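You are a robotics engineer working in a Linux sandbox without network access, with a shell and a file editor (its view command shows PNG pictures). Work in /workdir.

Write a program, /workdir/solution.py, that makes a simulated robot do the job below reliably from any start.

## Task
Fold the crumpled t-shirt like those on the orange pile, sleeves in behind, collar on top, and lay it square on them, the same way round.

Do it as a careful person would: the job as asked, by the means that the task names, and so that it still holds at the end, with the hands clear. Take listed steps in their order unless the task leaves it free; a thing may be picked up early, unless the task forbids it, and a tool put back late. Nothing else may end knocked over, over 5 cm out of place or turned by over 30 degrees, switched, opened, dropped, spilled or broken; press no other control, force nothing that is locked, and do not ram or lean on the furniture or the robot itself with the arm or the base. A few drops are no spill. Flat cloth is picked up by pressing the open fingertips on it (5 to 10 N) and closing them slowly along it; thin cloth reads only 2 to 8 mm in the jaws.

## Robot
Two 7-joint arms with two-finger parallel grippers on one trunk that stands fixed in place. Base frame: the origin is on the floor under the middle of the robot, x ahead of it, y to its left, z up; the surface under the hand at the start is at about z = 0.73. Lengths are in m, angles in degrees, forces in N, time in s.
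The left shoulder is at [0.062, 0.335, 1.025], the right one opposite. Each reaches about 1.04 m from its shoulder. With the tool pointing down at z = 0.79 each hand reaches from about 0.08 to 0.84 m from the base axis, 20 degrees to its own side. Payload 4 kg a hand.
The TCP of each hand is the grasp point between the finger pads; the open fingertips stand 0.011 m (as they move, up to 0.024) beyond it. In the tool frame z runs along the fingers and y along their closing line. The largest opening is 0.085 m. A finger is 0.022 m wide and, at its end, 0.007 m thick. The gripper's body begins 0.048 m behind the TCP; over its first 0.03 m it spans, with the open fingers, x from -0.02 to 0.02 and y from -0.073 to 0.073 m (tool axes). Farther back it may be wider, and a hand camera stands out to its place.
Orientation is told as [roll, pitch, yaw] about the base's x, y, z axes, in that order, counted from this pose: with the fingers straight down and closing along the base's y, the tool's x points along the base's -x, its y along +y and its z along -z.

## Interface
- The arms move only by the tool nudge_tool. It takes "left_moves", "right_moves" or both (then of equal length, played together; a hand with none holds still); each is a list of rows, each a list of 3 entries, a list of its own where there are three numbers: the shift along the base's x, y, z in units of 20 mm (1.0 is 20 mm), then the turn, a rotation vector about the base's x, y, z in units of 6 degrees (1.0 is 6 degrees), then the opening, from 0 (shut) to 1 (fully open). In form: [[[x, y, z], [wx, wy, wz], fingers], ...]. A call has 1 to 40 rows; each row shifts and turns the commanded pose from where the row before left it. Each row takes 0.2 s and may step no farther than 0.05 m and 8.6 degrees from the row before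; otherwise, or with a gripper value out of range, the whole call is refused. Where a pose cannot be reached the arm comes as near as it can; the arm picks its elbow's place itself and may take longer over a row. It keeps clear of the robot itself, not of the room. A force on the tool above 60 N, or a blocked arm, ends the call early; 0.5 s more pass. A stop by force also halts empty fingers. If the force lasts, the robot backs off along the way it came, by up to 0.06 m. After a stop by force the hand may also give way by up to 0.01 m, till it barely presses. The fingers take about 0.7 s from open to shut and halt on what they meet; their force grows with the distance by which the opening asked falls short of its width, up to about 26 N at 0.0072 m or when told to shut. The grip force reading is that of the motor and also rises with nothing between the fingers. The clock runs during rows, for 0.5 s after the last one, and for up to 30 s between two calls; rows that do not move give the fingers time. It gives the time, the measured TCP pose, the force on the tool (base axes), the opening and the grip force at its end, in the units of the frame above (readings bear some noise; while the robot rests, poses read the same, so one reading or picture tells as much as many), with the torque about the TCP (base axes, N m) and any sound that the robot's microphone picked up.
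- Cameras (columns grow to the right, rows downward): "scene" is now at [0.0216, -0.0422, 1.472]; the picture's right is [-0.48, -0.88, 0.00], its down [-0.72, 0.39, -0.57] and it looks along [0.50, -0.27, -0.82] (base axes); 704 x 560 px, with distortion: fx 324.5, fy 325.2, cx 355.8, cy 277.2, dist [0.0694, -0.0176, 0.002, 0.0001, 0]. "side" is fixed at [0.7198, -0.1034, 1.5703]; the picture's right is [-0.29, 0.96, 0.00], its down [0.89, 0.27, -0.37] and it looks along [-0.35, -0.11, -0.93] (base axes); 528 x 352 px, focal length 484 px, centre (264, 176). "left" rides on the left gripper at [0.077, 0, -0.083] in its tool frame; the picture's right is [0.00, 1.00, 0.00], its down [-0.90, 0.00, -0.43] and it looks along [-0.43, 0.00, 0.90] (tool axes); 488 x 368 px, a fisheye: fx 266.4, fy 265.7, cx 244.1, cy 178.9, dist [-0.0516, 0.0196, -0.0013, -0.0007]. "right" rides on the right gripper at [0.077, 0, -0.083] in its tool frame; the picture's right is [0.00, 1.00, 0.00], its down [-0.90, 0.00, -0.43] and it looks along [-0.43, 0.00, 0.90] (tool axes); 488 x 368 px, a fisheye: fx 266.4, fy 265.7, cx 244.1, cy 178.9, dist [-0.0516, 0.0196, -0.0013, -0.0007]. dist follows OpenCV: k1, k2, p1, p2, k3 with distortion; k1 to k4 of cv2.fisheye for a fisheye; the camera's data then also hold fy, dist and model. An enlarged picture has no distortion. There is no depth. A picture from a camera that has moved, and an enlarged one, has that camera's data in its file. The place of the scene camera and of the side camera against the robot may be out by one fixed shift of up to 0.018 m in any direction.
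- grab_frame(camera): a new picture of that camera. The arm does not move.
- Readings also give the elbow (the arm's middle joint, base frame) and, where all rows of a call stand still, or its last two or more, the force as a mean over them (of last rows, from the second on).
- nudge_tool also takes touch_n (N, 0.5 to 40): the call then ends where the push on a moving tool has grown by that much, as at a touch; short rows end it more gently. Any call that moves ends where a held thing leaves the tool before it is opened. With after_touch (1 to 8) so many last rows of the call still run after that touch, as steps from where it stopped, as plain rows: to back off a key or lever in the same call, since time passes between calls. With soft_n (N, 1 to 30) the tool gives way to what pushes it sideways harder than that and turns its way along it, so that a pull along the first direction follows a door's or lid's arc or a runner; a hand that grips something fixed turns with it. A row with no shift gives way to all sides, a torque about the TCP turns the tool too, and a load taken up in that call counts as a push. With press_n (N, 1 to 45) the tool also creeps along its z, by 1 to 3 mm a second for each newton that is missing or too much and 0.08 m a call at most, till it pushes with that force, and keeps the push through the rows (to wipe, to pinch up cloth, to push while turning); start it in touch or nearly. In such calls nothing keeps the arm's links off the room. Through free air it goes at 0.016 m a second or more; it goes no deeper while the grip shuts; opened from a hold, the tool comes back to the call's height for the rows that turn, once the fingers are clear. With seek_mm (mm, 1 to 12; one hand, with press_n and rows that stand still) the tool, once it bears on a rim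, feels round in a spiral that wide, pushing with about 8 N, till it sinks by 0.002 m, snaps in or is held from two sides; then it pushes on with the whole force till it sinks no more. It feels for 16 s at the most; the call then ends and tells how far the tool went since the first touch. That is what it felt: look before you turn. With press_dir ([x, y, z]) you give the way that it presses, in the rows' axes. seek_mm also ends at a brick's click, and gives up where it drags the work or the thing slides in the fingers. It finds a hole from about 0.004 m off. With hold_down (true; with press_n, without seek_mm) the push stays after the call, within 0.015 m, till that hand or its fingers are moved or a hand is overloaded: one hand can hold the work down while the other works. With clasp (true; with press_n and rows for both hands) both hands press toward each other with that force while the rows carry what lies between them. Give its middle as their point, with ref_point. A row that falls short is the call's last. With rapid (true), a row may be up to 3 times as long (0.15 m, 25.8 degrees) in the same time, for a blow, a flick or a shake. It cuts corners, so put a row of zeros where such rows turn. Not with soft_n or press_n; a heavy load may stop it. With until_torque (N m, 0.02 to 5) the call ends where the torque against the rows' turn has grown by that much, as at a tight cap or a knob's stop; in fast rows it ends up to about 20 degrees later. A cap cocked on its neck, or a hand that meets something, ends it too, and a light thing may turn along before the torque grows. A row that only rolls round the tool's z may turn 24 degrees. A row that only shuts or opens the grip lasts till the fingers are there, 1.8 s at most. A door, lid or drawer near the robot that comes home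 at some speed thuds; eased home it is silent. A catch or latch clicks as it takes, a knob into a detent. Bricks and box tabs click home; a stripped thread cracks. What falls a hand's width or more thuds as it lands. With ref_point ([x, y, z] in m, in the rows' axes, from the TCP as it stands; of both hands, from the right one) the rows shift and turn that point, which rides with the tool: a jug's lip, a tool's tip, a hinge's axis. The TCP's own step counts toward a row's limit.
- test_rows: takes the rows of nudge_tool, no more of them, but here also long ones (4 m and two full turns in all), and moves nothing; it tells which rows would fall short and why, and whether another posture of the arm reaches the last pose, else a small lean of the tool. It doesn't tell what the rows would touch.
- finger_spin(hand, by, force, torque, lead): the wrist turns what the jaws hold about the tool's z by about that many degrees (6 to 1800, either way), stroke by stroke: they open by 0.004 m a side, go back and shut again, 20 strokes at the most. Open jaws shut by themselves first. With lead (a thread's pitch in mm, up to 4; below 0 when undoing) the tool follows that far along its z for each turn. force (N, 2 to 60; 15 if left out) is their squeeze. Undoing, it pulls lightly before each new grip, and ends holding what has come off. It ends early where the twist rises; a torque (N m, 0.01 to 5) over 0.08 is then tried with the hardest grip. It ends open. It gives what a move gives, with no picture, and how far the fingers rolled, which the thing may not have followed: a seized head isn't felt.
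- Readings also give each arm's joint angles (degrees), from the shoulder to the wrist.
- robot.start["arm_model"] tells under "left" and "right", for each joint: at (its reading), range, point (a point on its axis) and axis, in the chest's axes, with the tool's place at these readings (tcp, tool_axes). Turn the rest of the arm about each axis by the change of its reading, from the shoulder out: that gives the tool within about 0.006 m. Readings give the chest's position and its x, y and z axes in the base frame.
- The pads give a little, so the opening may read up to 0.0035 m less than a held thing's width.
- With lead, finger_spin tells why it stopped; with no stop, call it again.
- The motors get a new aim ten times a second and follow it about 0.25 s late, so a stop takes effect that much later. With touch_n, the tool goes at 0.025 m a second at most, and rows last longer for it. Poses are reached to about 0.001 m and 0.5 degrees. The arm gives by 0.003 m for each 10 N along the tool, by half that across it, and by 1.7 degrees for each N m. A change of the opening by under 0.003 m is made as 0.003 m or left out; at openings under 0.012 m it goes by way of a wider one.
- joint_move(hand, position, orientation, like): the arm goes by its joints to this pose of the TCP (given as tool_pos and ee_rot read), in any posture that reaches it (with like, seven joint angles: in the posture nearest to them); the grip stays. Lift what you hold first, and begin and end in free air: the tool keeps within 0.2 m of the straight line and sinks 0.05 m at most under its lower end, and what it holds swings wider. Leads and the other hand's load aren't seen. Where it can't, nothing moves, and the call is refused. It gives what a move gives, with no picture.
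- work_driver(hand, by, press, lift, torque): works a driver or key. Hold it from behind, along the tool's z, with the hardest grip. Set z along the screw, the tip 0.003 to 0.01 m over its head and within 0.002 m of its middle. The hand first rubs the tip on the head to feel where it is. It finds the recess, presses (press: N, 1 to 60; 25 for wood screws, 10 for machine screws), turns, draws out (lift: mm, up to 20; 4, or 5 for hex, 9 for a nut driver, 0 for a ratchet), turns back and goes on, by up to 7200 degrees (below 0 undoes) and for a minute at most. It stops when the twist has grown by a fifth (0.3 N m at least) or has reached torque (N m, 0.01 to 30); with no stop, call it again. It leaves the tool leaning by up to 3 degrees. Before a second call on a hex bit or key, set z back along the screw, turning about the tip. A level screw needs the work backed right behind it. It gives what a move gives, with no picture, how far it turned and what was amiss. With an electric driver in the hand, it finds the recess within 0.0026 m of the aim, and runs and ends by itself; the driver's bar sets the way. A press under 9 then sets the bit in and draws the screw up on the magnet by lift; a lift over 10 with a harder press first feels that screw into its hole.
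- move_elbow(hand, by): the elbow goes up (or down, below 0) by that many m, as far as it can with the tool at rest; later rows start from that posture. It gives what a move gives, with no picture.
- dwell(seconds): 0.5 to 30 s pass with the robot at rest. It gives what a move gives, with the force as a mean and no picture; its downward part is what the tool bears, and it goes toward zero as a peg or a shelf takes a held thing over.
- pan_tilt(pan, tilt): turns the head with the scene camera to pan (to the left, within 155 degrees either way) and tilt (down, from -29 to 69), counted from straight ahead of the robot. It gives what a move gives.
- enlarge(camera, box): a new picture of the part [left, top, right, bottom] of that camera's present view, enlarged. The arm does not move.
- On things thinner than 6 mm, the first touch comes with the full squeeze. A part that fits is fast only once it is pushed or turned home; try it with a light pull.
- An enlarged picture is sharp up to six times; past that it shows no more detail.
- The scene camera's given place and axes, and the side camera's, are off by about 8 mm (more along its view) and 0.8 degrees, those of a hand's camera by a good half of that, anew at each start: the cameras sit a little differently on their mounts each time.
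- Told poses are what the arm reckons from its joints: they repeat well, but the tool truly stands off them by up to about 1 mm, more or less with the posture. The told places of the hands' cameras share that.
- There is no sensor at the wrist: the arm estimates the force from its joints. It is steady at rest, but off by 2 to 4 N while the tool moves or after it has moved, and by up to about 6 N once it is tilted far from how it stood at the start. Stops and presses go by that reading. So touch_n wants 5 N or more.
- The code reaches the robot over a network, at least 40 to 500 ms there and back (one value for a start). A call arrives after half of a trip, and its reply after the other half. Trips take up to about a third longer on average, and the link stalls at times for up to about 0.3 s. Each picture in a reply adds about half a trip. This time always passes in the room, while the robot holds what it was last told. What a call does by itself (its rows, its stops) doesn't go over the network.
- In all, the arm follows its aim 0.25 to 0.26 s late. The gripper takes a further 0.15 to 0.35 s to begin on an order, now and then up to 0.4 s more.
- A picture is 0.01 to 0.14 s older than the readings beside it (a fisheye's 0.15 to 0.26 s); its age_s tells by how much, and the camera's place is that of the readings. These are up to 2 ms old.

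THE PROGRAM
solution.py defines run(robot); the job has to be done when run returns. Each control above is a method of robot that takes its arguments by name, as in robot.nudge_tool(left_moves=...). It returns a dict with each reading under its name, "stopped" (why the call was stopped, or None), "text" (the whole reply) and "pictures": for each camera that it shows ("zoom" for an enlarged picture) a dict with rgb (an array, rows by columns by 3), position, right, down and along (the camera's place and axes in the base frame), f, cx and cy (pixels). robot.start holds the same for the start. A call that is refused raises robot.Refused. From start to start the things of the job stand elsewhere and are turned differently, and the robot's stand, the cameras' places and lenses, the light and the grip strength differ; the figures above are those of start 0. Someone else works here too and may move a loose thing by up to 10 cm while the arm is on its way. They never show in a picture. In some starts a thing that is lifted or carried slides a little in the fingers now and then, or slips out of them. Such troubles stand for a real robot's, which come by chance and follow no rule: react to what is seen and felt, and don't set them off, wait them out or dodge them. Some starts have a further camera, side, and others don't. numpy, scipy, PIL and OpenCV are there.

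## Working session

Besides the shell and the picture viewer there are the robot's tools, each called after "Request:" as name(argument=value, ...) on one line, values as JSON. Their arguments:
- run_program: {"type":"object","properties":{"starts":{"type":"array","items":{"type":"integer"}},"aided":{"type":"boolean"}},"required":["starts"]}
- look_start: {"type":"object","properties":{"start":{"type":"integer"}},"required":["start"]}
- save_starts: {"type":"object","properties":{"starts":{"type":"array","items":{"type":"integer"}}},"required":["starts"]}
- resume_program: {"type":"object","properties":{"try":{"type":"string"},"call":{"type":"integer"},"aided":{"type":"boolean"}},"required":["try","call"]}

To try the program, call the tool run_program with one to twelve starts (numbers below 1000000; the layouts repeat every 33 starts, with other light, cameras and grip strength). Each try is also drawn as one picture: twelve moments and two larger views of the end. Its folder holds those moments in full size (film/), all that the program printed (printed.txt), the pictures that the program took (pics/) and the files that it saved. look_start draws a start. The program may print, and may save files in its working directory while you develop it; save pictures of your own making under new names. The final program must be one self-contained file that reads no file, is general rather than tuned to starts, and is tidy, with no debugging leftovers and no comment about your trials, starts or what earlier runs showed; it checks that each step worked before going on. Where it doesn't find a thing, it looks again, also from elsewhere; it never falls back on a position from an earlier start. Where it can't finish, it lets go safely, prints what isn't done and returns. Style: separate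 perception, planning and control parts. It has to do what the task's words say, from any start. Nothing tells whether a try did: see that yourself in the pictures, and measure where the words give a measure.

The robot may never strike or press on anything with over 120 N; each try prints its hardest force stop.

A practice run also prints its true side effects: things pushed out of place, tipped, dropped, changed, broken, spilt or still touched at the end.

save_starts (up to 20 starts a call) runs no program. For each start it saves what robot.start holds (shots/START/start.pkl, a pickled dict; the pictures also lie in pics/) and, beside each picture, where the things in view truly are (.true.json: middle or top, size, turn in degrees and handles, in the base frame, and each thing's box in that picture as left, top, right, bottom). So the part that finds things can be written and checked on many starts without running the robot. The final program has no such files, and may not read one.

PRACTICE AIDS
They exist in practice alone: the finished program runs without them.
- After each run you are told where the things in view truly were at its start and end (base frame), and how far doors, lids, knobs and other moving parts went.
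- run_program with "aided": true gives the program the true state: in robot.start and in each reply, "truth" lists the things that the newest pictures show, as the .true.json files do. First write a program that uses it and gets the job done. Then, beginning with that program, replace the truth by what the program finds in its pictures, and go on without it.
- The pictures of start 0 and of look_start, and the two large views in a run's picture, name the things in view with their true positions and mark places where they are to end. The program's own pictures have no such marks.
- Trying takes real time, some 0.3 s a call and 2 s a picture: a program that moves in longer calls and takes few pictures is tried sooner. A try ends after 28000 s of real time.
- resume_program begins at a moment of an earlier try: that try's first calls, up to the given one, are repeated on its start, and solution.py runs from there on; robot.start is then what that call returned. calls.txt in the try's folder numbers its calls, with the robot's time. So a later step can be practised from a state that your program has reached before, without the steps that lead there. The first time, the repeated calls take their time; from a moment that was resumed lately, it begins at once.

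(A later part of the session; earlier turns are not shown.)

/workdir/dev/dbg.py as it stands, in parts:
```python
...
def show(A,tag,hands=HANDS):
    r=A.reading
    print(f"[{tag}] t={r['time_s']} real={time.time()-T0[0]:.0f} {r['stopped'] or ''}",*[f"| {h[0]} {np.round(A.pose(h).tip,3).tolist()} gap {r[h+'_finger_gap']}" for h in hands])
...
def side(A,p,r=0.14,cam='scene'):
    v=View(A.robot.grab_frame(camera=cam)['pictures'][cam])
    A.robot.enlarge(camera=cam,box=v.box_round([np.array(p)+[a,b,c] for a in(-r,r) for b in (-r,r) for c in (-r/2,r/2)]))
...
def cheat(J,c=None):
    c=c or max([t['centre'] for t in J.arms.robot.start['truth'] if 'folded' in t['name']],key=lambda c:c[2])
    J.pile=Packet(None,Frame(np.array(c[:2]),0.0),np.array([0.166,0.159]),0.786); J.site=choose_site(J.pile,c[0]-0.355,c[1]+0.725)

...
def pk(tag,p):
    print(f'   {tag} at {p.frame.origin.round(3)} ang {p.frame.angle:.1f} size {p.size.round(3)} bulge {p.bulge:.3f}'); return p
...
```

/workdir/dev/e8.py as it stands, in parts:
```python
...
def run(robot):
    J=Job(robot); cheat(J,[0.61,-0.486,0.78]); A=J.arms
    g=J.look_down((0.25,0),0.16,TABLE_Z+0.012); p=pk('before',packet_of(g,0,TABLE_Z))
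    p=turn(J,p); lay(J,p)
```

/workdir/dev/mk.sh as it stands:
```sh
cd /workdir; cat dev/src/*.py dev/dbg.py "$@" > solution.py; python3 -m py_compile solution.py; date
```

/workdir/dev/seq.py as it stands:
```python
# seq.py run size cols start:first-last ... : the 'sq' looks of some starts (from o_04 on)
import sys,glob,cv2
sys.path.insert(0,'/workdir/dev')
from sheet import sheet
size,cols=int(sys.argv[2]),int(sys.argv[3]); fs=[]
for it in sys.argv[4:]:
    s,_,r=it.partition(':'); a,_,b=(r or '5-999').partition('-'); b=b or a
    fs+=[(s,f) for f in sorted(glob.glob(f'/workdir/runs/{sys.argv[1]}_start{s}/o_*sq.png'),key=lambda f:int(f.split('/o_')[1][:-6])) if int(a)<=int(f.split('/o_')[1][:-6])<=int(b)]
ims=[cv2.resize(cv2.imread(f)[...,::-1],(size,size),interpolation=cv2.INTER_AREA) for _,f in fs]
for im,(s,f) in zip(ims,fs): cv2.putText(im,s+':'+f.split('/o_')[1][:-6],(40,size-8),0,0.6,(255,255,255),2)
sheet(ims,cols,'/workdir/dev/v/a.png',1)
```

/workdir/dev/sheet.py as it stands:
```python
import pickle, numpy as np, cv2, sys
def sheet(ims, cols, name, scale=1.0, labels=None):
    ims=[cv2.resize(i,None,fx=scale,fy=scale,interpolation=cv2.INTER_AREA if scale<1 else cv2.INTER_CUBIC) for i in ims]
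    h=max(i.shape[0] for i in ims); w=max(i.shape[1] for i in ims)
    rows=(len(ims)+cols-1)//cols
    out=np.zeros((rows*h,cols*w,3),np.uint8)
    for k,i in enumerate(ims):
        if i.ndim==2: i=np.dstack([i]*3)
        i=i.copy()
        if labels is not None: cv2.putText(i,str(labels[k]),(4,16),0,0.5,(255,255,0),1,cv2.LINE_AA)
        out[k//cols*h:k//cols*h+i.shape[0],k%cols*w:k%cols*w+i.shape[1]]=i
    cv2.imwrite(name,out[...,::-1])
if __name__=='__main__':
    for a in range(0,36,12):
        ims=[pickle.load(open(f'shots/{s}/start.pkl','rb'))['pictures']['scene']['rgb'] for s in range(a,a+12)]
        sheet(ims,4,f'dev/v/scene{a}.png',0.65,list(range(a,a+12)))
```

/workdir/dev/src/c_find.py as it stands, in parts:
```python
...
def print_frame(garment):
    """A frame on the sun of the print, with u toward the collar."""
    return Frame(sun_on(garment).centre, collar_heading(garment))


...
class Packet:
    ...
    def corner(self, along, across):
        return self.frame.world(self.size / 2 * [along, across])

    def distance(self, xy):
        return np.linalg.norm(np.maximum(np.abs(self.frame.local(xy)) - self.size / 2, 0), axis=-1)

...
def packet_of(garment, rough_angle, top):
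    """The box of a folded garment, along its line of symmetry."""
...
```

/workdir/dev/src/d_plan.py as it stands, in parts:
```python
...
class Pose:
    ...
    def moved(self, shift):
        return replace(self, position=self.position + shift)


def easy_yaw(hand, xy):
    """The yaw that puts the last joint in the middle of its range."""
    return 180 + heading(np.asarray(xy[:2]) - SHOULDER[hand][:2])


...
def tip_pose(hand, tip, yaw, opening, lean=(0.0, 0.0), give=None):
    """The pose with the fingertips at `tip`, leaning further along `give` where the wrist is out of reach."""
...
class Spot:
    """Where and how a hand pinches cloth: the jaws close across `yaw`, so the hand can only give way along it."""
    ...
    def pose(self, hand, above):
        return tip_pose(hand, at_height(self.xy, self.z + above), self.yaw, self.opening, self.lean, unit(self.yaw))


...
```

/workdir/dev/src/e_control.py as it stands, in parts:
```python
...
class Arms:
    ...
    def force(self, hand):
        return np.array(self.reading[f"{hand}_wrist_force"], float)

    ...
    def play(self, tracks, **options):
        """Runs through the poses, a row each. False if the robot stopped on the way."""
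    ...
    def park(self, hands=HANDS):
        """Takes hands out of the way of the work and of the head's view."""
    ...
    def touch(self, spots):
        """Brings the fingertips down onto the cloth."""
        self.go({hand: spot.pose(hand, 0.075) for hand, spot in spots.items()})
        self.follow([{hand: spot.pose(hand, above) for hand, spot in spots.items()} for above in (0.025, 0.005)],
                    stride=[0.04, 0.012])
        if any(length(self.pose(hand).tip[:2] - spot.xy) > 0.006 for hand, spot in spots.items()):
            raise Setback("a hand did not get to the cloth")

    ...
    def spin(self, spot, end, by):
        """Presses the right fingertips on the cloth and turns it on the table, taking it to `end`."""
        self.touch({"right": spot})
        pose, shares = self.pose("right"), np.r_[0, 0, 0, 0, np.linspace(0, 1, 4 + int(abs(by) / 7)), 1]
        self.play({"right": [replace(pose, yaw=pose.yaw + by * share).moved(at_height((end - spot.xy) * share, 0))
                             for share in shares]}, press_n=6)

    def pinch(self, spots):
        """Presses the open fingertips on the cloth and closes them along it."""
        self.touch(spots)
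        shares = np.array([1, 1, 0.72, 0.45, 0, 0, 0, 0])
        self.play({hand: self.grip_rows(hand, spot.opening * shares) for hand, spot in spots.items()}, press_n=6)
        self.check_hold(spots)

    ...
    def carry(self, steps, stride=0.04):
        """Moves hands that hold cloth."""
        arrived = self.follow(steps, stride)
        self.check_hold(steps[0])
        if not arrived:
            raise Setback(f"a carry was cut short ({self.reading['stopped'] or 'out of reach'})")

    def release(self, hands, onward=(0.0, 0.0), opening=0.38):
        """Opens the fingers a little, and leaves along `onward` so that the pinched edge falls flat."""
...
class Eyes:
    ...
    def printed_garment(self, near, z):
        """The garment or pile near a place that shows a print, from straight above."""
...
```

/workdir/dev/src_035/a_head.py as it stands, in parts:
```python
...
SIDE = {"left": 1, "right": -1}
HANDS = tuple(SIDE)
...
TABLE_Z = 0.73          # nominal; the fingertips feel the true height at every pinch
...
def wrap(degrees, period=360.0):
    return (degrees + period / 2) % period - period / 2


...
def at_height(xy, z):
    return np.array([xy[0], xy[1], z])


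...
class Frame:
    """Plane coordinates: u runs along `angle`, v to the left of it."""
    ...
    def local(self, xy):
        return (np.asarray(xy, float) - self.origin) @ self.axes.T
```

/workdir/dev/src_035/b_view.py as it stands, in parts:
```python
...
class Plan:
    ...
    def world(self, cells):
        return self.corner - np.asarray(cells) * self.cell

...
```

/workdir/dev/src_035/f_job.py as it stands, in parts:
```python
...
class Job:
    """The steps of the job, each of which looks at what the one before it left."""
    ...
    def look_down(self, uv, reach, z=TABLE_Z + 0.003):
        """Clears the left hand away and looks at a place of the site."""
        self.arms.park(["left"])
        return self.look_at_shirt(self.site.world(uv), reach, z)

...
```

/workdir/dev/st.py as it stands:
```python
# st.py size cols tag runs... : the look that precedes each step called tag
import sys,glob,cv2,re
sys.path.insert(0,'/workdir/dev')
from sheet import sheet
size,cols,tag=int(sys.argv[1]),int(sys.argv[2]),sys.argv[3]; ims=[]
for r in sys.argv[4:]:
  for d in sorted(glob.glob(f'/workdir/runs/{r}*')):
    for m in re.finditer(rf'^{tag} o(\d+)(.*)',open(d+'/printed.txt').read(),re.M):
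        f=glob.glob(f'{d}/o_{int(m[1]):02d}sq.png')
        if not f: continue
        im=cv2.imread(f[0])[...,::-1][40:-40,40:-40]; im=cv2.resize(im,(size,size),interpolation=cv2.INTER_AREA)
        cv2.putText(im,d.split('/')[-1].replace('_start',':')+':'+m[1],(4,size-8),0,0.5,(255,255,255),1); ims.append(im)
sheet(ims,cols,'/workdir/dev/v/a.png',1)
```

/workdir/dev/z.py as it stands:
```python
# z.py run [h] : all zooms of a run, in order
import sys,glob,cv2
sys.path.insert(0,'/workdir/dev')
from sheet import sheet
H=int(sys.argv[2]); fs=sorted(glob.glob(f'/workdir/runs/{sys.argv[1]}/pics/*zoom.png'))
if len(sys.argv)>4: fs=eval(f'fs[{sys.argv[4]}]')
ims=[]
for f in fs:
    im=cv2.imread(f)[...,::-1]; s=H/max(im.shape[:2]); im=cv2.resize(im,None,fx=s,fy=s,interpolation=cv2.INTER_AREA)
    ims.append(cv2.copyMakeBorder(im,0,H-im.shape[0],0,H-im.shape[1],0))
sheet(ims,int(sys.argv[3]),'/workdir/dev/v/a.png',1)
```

View /workdir/dev/v/a.png

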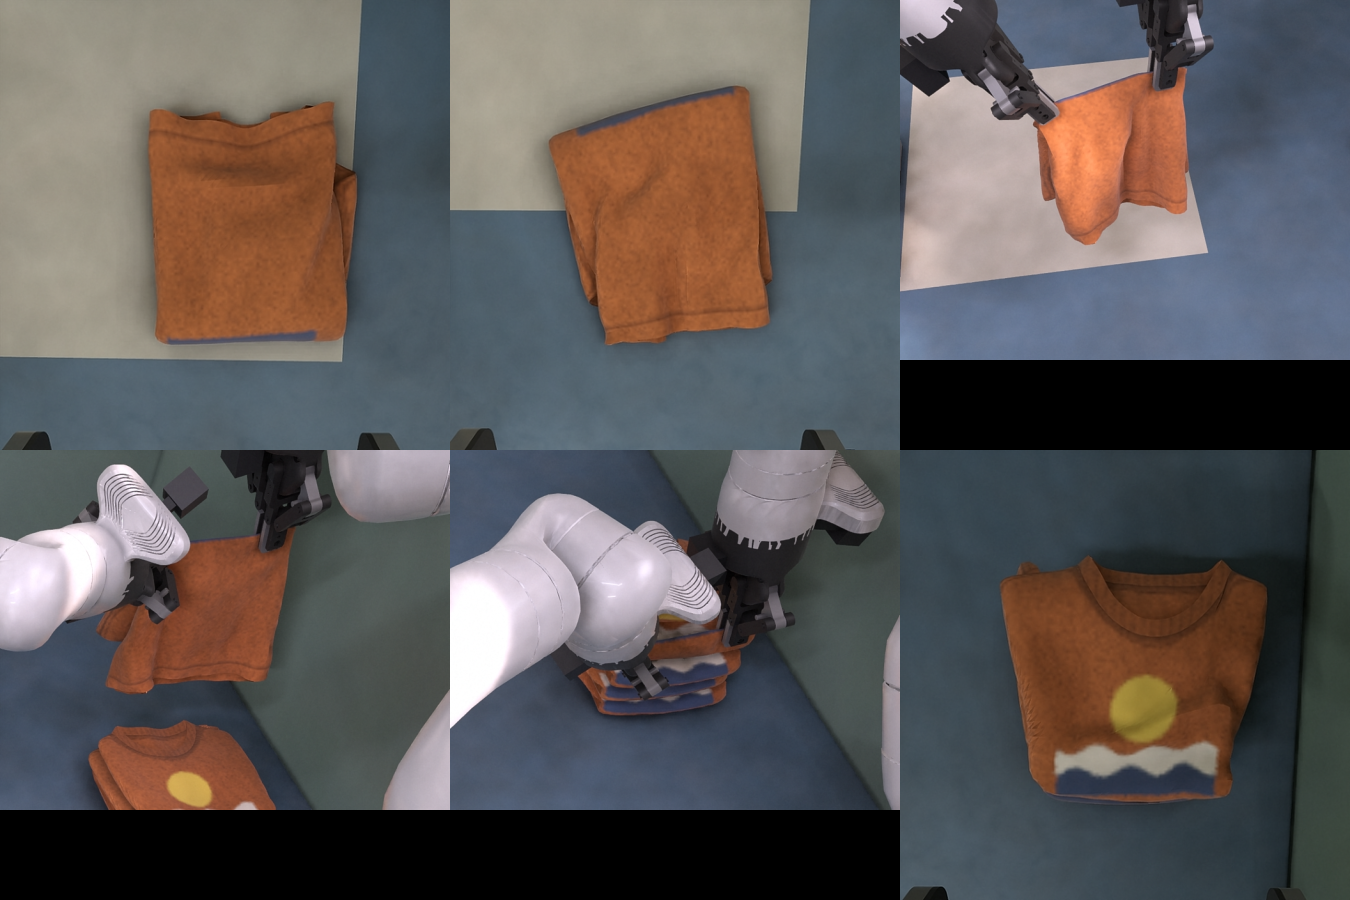

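```bash
cd /workdir; python3 dev/seq.py 038 520 3 116:1-9; ls runs/038_start116/film
```

```text
00_249s.png
01_262s.png
02_262s.png
03_279s.png
04_292s.png
05_292s.png
06_296s.png
07_296s.png
08_300s.png
09_320s.png
10_320s.png
11_326s.png
```

View /workdir/dev/v/a.png

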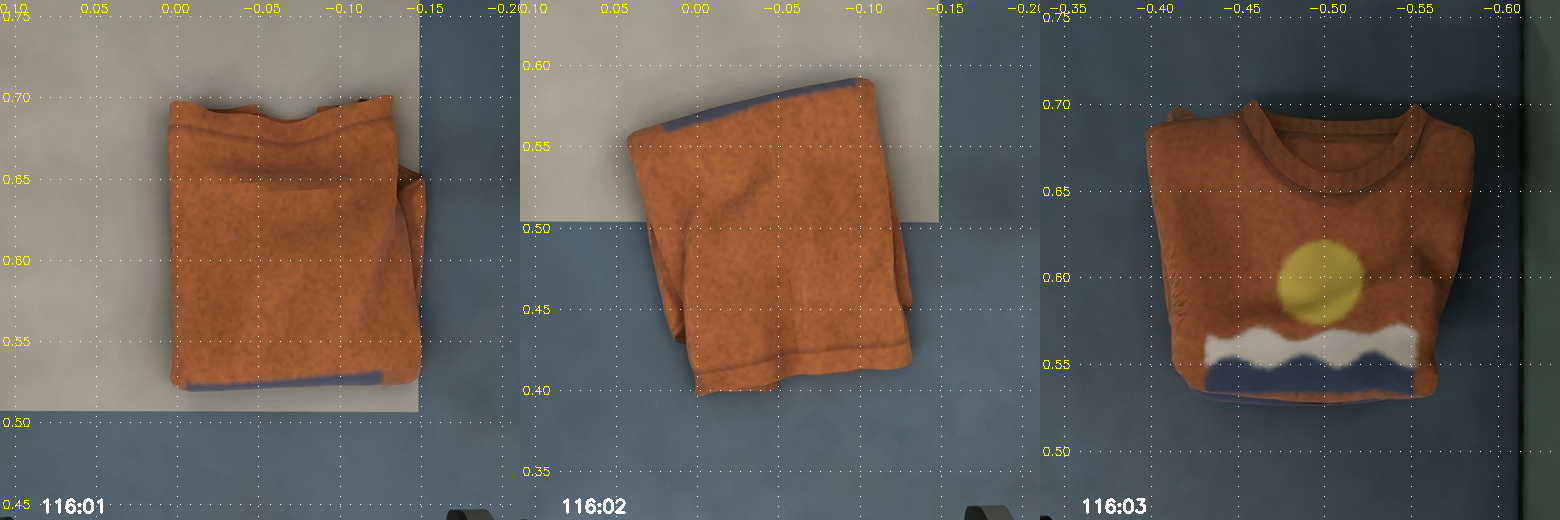

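View /workdir/runs/038_start116/film.png

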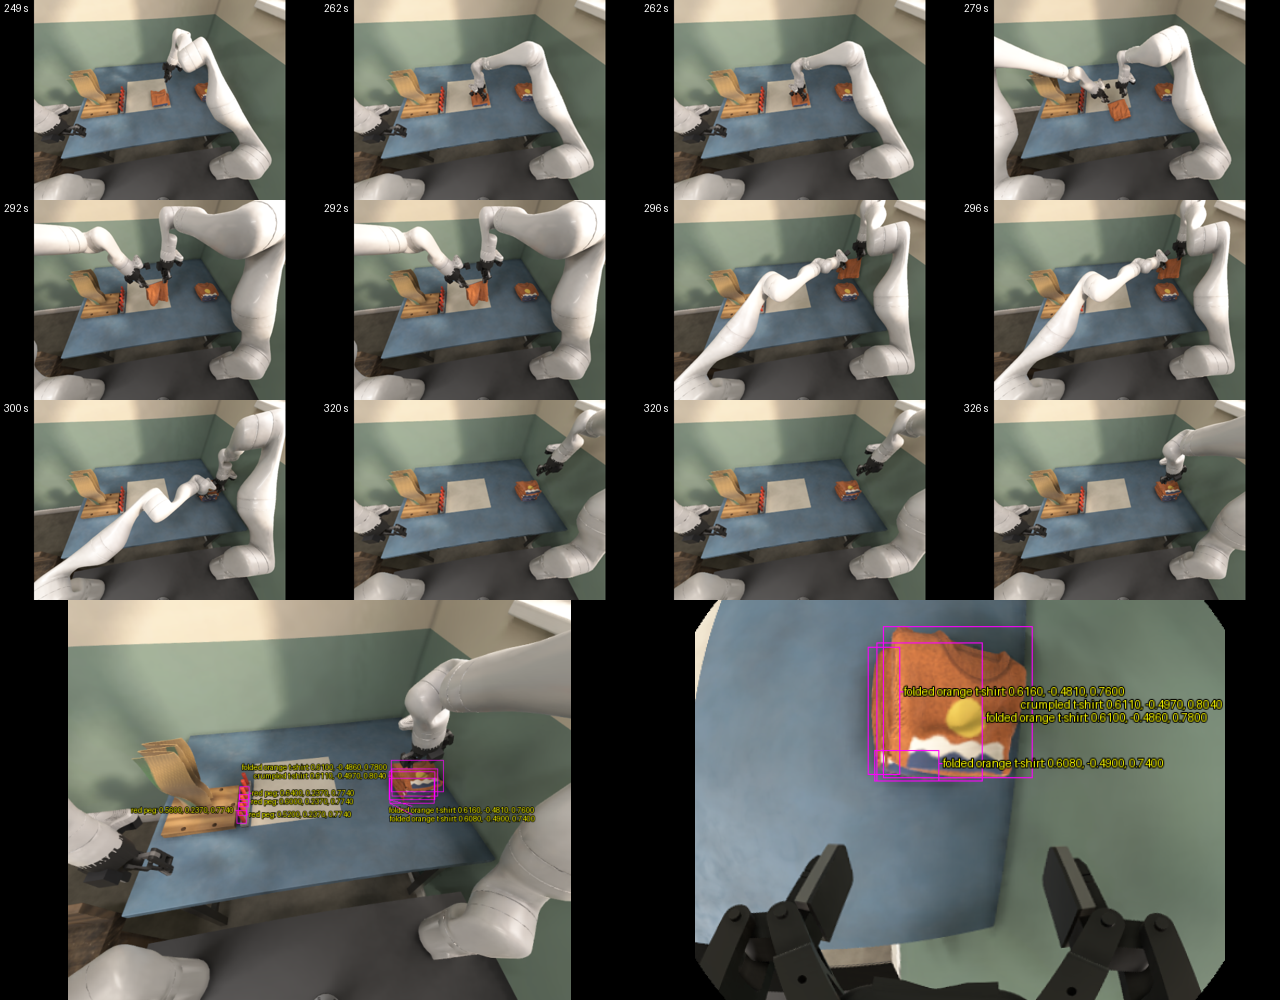

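```bash
cd /workdir
cat >> dev/e8.py <<'E'
    P=J.pile
    for sh,by,n in (((-0.03,0.02),0,4),((0.035,0.0),0,4),((0,0),12,4)):
        c=P.frame.origin; s=Spot(c,180,opening=1.0,z=P.top+0.008); A.touch({'right':s}); p0=A.pose('right')
        A.play({'right':[replace(p0,yaw=p0.yaw+by*k).moved(at_height(np.array(sh)*k,0)) for k in np.r_[0,0,0,0,0,0,np.linspace(0,1,8),1]]},press_n=n)
        show(A,'slid',['right']); print(A.force('right'))
        g=J.eyes.printed_garment(P.frame.origin,P.top+0.012); f=print_frame(g)
        print('   print',P.frame.local(f.origin).round(3),round(wrap(f.angle-P.frame.angle),1),[t['centre'] for t in A.robot.grab_frame(camera='right').get('truth',[]) if 'folded' in t['name']])
E
sed -i 's/p=turn(J,p); lay(J,p)/p=turn(J,p); lay(J,p,beyond=0.005,inset=0.015)/' dev/e8.py; sh dev/mk.sh dev/e8.py
```

```text
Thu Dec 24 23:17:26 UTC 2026
```

Request:
resume_program(try="035_start116", call=97, aided=true)

```text
start 116: the program ran to its end; ended at 352 s after 56 calls; force stops 0; side effects: none; picture: runs/039_start116/film.png
truly, at the start (base frame, m): crumpled t-shirt middle [0.565, -0.209, 0.75], its own corners (two of the hem, then the upper outer ends) [[0.631, -0.303, 0.732], [0.529, -0.236, 0.731], [0.562, -0.142, 0.731], [0.645, -0.213, 0.737]], the middle of its top edge [0.589, -0.249, 0.742], 27% lying open; folded orange t-shirt middle [0.61, -0.486, 0.78], turned -90.0 degrees; folded orange t-shirt middle [0.616, -0.481, 0.76], turned -89.0 degrees; folded orange t-shirt middle [0.608, -0.49, 0.74], turned -91.0 degrees; red peg middle [0.52, 0.237, 0.774], turned -90.0 degrees; red peg middle [0.56, 0.237, 0.774], turned -90.0 degrees; red peg middle [0.6, 0.237, 0.774], turned -90.0 degrees
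truly, at the end (base frame, m): crumpled t-shirt middle [0.602, -0.485, 0.802], its own corners (two of the hem, then the upper outer ends) [[0.677, -0.399, 0.787], [0.681, -0.562, 0.796], [0.621, -0.473, 0.795], [0.646, -0.481, 0.796]], the middle of its top edge [0.684, -0.493, 0.802], 31% lying open; folded orange t-shirt middle [0.61, -0.486, 0.78], turned -90.0 degrees; folded orange t-shirt middle [0.616, -0.481, 0.76], turned -89.0 degrees; folded orange t-shirt middle [0.608, -0.49, 0.74], turned -91.0 degrees; red peg middle [0.52, 0.237, 0.774], turned -90.0 degrees; red peg middle [0.56, 0.237, 0.774], turned -90.0 degrees; red peg middle [0.6, 0.237, 0.774], turned -90.0 degrees; red peg middle [0.64, 0.237, 0.774], turned -90.0 degrees
   before at [ 0.611 -0.072] ang 2.0 size [0.178 0.153] bulge 0.004
   turned at [ 0.488 -0.047] ang 192.5 size [0.177 0.151] bulge 0.003
[pinched] t=286.7 real=129  | l [0.555, 0.025, 0.74] gap 0.0022 | r [0.575, -0.084, 0.739] gap 0.0078
[hung] t=290.4 real=151  | l [0.504, 0.013, 0.995] gap 0.0022 | r [0.529, -0.095, 0.998] gap 0.0067
[(array([ 41., -50.]), np.True_, array([  2., -14.])), (array([ 32., -41.]), np.True_, array([ -0., -13.])), (array([ 24., -30.]), np.True_, array([ -0., -13.]))]
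[over] t=294.4 real=181  | l [0.697, -0.432, 0.995] gap 0.0019 | r [0.699, -0.543, 0.996] gap 0.0067
[laid] t=298.3 real=220  | l [0.542, -0.429, 0.807] gap 0.0019 | r [0.543, -0.54, 0.809] gap 0.0067
   print [-0.019 -0.011] 1.1 over 0.021 h 0.8138275113751642
[slid] t=325.8 real=292  | r [0.581, -0.466, 0.785] gap 0.0855
[ 2.3 -1.7  2.3]
   print [-0.042  0.005] -2.3 [[0.61, -0.486, 0.78], [0.615, -0.481, 0.76], [0.608, -0.49, 0.74]]
[slid] t=336.6 real=334  | r [0.644, -0.485, 0.784] gap 0.0851
[-2.5  0.3  3.1]
   print [-0.016  0.005] -4.2 [[0.61, -0.486, 0.78], [0.616, -0.481, 0.76], [0.608, -0.49, 0.74]]
[slid] t=347.8 real=370  | r [0.609, -0.486, 0.789] gap 0.0851
[ 0.8 -0.6  1.4]
   print [-0.018  0.004] -1.0 [[0.61, -0.486, 0.78], [0.616, -0.481, 0.76], [0.608, -0.49, 0.74]]
```

```bash
cd /workdir; python3 dev/seq.py 039 420 3 116:1-9
```

```text
(no output)
```

View /workdir/dev/v/a.png

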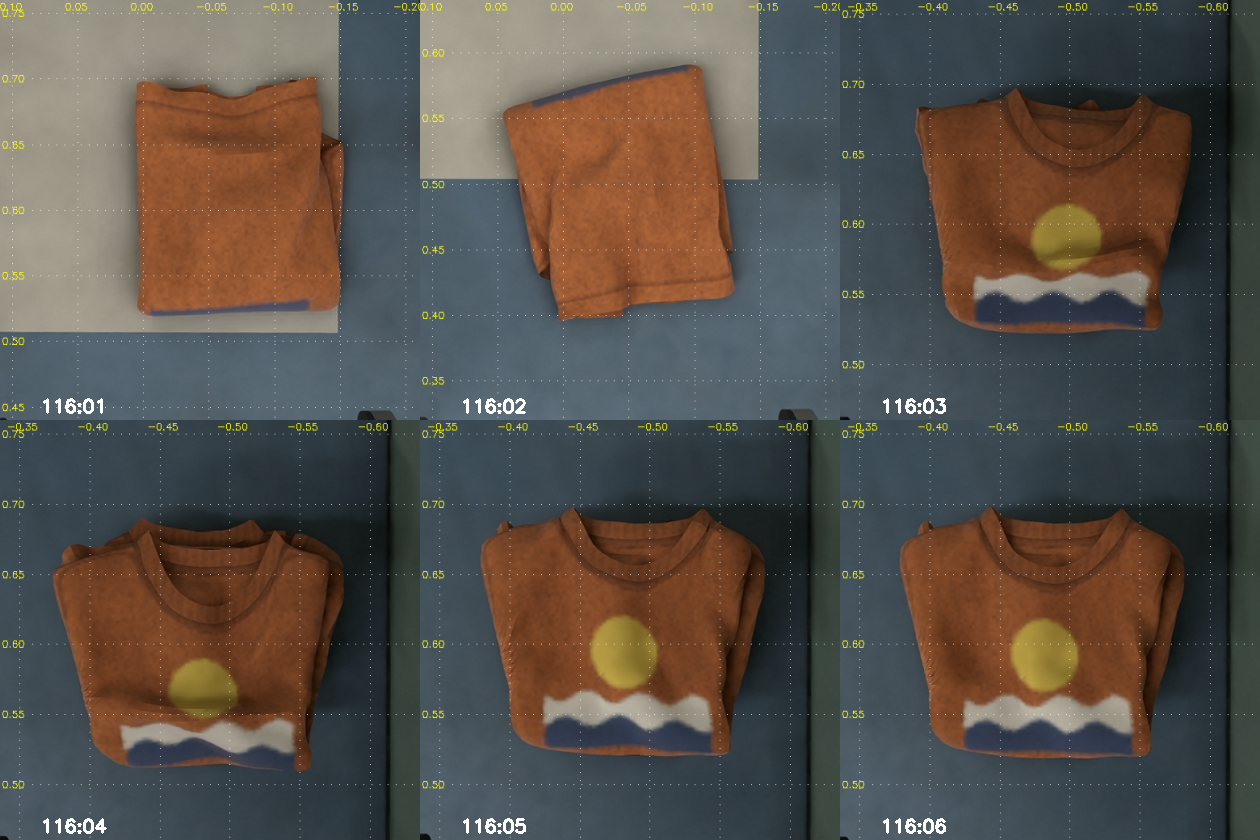

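```bash
cd /workdir; python3 dev/z.py 039_start116 700 2 2:4
```

```text
(no output)
```

View /workdir/dev/v/a.png

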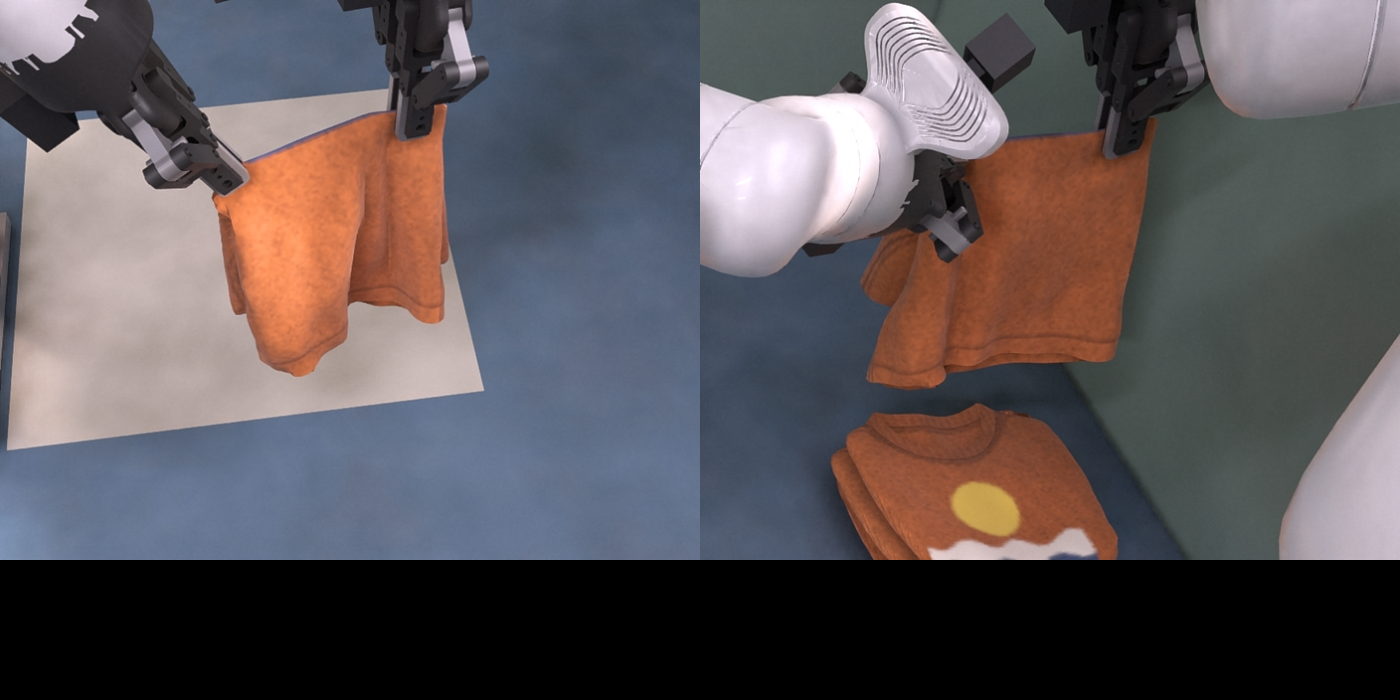

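```bash
cd /workdir; python3 dev/seq.py 035 420 4 116:10-14; cp dev/v/a.png dev/v/b.png; python3 dev/z.py 039_start116 700 2 2:4
```

```text
(no output)
```

View /workdir/dev/v/b.png

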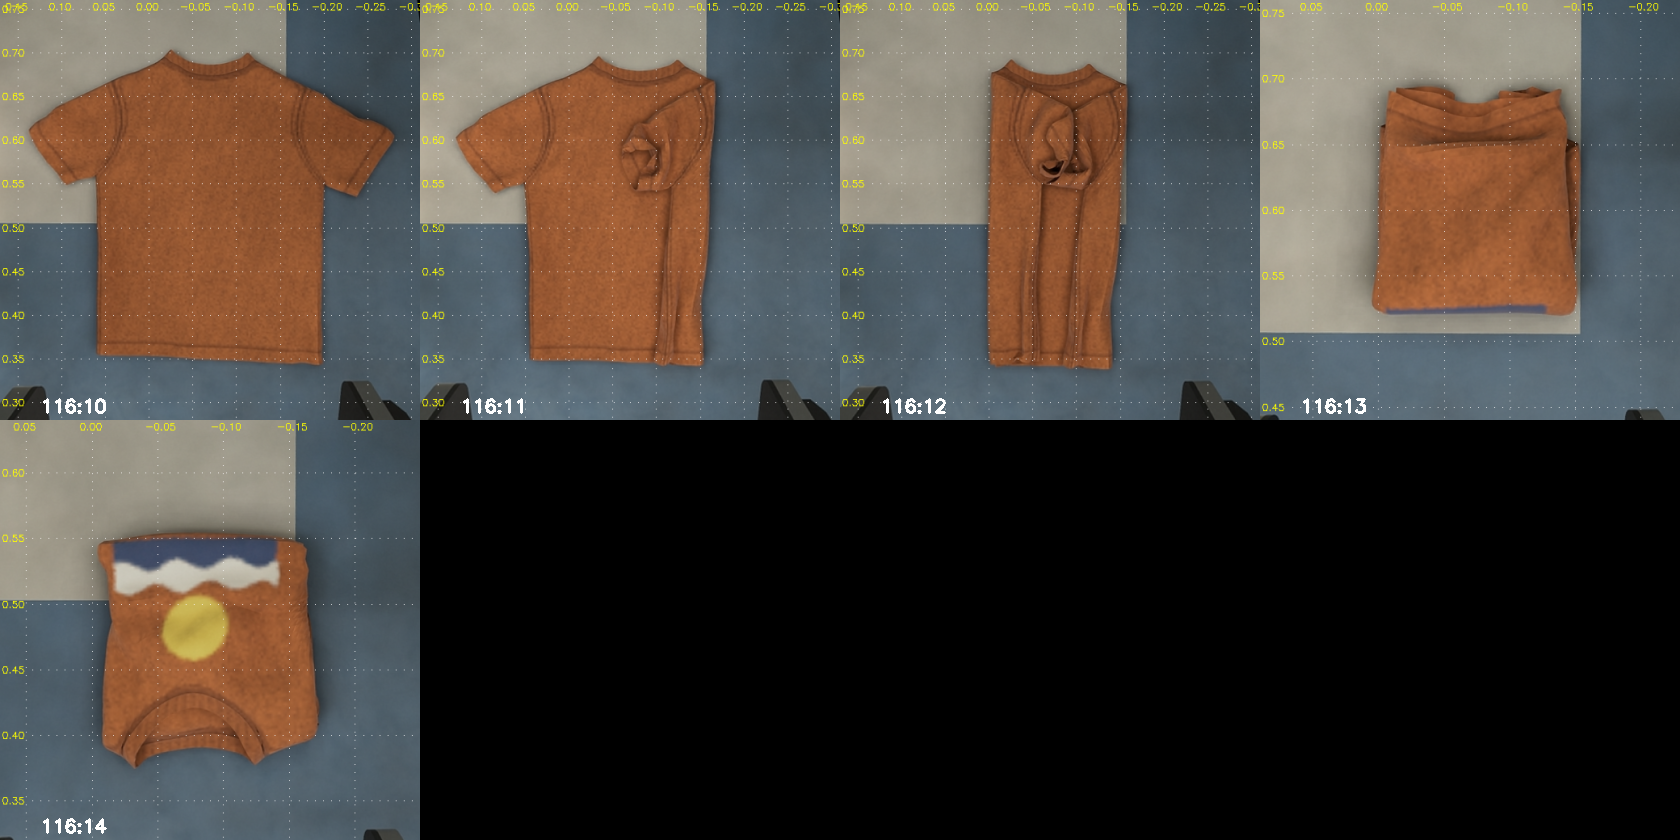

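```bash
cd /workdir
cp dev/e8.py dev/e8_fold.py
cat > dev/e8.py <<'E'
def turn(J,p):
    A=J.arms; by=wrap(180-p.frame.angle+90)-90; end=J.site.world((0.22,0))
    A.spin(Spot(p.frame.origin,easy_yaw('right',end)-by/2,opening=1.0,z=TABLE_Z-0.004),end,by*0.94)
    g=J.look_down((0.22,0),0.16,TABLE_Z+0.012); return pk('turned',packet_of(g,180,TABLE_Z))
def lay(J,p,bite=0.04,opening=0.5):
    A=J.arms; P=J.pile; g=p.garment
    fr=Frame(p.corner(1,0),wrap(p.frame.angle-180)); a=fr.angle
    v=0.053; spots={}
    l0=dict(left=(0,-25),right=(0,8))
    for h,s in SIDE.items():
        spots[h]=Spot(fr.world((bite,s*v)),90+a,np.array(l0[h])@fr.axes,opening)
    A.pinch(spots); show(A,'pinched')
    def both(f,u,z,yaws,leans):
        return {h:tip_pose(h,at_height(f.world((u,s*v)),z),yaws[h]+wrap(f.angle),0.0,np.array(leans[h])@f.axes) for h,s in SIDE.items()}
    y0=dict(left=90,right=90)
    A.carry([both(fr,bite+u,TABLE_Z+z,y0,l0) for u,z in((0,0.03),(0.01,0.08),(0.03,0.13),(0.05,0.18),(0.05,0.25))],0.03)
    show(A,'hung'); side(A,A.pose('left').tip+[0,-0.06,-0.08],0.15)
    y1=dict(left=105,right=90); l1=dict(left=(24,-30),right=(0,-13))
    D=p.size[0]-bite-0.02; n=-p.size[0]/2; e=n+D; top=P.top
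    st=[(n-0.005,top+D+0.05),(n-0.005,top+D),(n+0.15*D,top+0.85*D),(n+0.42*D,top+0.62*D),(n+0.72*D,top+0.36*D),(n+0.92*D,top+0.035),(e+0.005,top+0.022)]
    steps=[both(P.frame,u,z,y1,l1) for u,z in st]
    A.carry(steps[:1],0.04); show(A,'over'); side(A,A.pose('left').tip+[0,-0.06,-0.08],0.15)
    A.carry(steps[1:],0.025); show(A,'laid'); side(A,at_height(P.frame.origin,top),0.15)
    A.release(HANDS,(0.02,0),0.6); A.park(['left'])
    g=J.eyes.printed_garment(P.frame.origin,top+0.012); f=print_frame(g)
    print('   print',P.frame.local(f.origin).round(3),round(wrap(f.angle-P.frame.angle),1),'over',P.distance(g.points).max().round(3))
def run(robot):
    J=Job(robot); cheat(J,[0.61,-0.486,0.78]); A=J.arms
    g=J.look_down((0.25,0),0.16,TABLE_Z+0.012); p=pk('before',packet_of(g,0,TABLE_Z))
    p=turn(J,p); lay(J,p)
E
sh dev/mk.sh dev/e8.py
```

```text
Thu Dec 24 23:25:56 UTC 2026
```

Request:
resume_program(try="035_start116", call=97)

```text
start 116: the program crashed; ended at 318 s after 30 calls; force stops 0; side effects: none; picture: runs/040_start116/film.png
truly, at the start (base frame, m): crumpled t-shirt middle [0.565, -0.209, 0.75], its own corners (two of the hem, then the upper outer ends) [[0.631, -0.303, 0.732], [0.529, -0.236, 0.731], [0.562, -0.142, 0.731], [0.645, -0.213, 0.737]], the middle of its top edge [0.589, -0.249, 0.742], 27% lying open; folded orange t-shirt middle [0.61, -0.486, 0.78], turned -90.0 degrees; folded orange t-shirt middle [0.616, -0.481, 0.76], turned -89.0 degrees; folded orange t-shirt middle [0.608, -0.49, 0.74], turned -91.0 degrees; red peg middle [0.52, 0.237, 0.774], turned -90.0 degrees; red peg middle [0.56, 0.237, 0.774], turned -90.0 degrees; red peg middle [0.6, 0.237, 0.774], turned -90.0 degrees
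truly, at the end (base frame, m): crumpled t-shirt middle [0.561, -0.47, 0.787], its own corners (two of the hem, then the upper outer ends) [[0.619, -0.476, 0.808], [0.604, -0.516, 0.811], [0.49, -0.498, 0.731], [0.479, -0.465, 0.752]], the middle of its top edge [0.486, -0.425, 0.732], 30% lying open; folded orange t-shirt middle [0.61, -0.486, 0.78], turned -90.0 degrees; folded orange t-shirt middle [0.616, -0.481, 0.76], turned -89.0 degrees; folded orange t-shirt middle [0.608, -0.49, 0.74], turned -91.0 degrees; red peg middle [0.52, 0.237, 0.774], turned -90.0 degrees; red peg middle [0.56, 0.237, 0.774], turned -90.0 degrees; red peg middle [0.6, 0.237, 0.774], turned -90.0 degrees; red peg middle [0.64, 0.237, 0.774], turned -90.0 degrees
   before at [ 0.611 -0.072] ang 2.0 size [0.178 0.153] bulge 0.004
   turned at [ 0.575 -0.048] ang 200.0 size [0.176 0.15 ] bulge 0.003
[pinched] t=289.6 real=138  | l [0.513, -0.014, 0.738] gap 0.0044 | r [0.55, -0.113, 0.738] gap 0.0063
[hung] t=293.1 real=162  | l [0.557, 0.002, 0.977] gap 0.0044 | r [0.592, -0.099, 0.975] gap 0.0052
[over] t=296.6 real=188  | l [0.517, -0.433, 0.953] gap 0.0041 | r [0.516, -0.54, 0.953] gap 0.0048
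[laid] t=300.3 real=223  | l [0.643, -0.433, 0.809] gap 0.0041 | r [0.643, -0.538, 0.808] gap 0.0048
Traceback (most recent call last):
  File "solution.py", line 1377, in run
    p=turn(J,p); lay(J,p)
                 ~~~^^^^^
  File "solution.py", line 1372, in lay
    g=J.eyes.printed_garment(P.frame.origin,top+0.012); f=print_frame(g)
  File "solution.py", line 933, in printed_garment
    raise Setback("no print shows on the pile")
<run_path>.Setback: no print shows on the pile
```

```bash
cd /workdir; python3 dev/z.py 040_start116 450 3
```

```text
(no output)
```

View /workdir/dev/v/a.png

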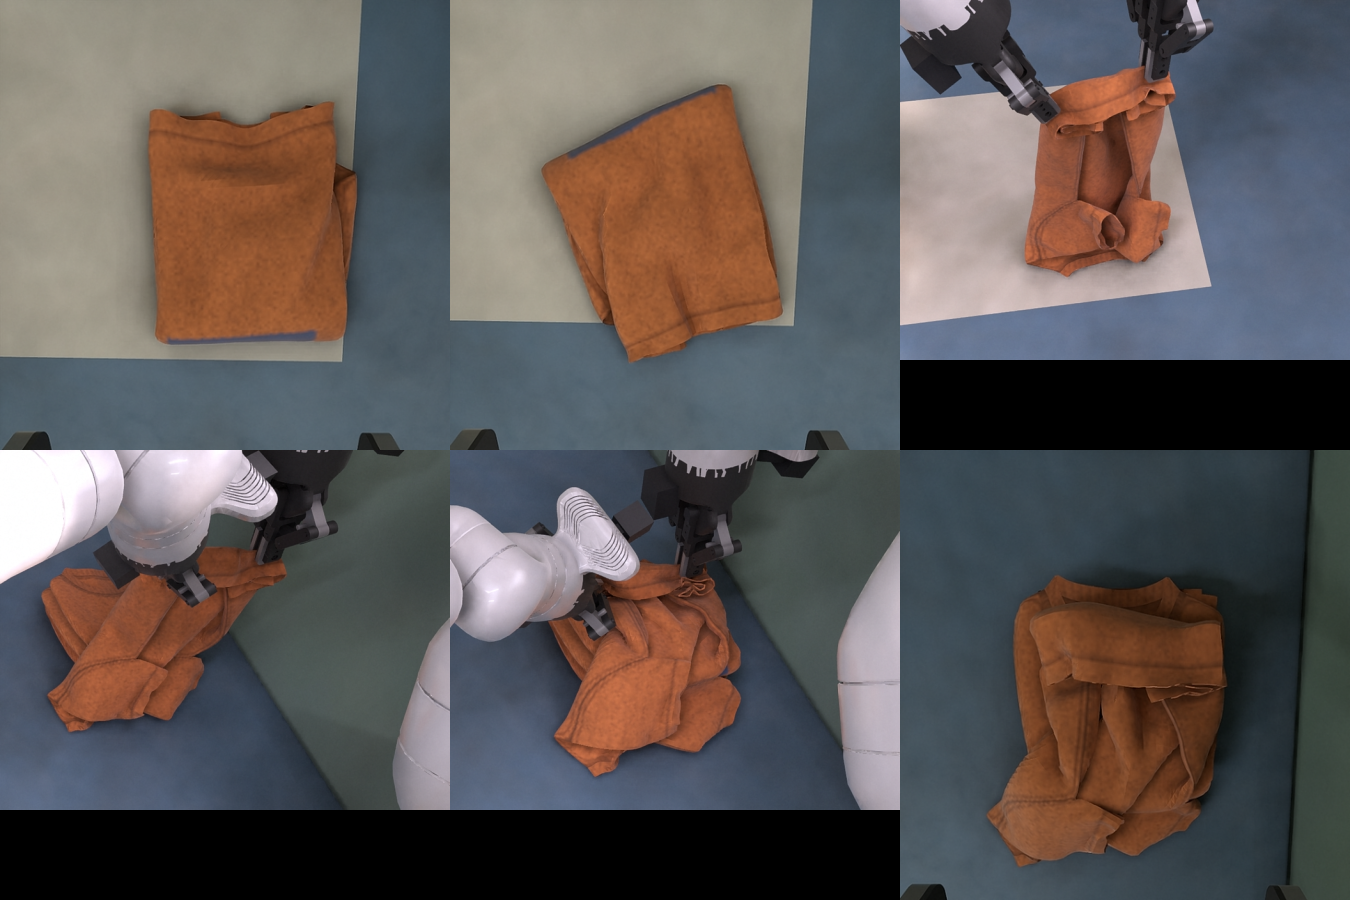

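```bash
cd /workdir
python3 dev/st.py 280 6 over 034 035
```

```text
(no output)
```

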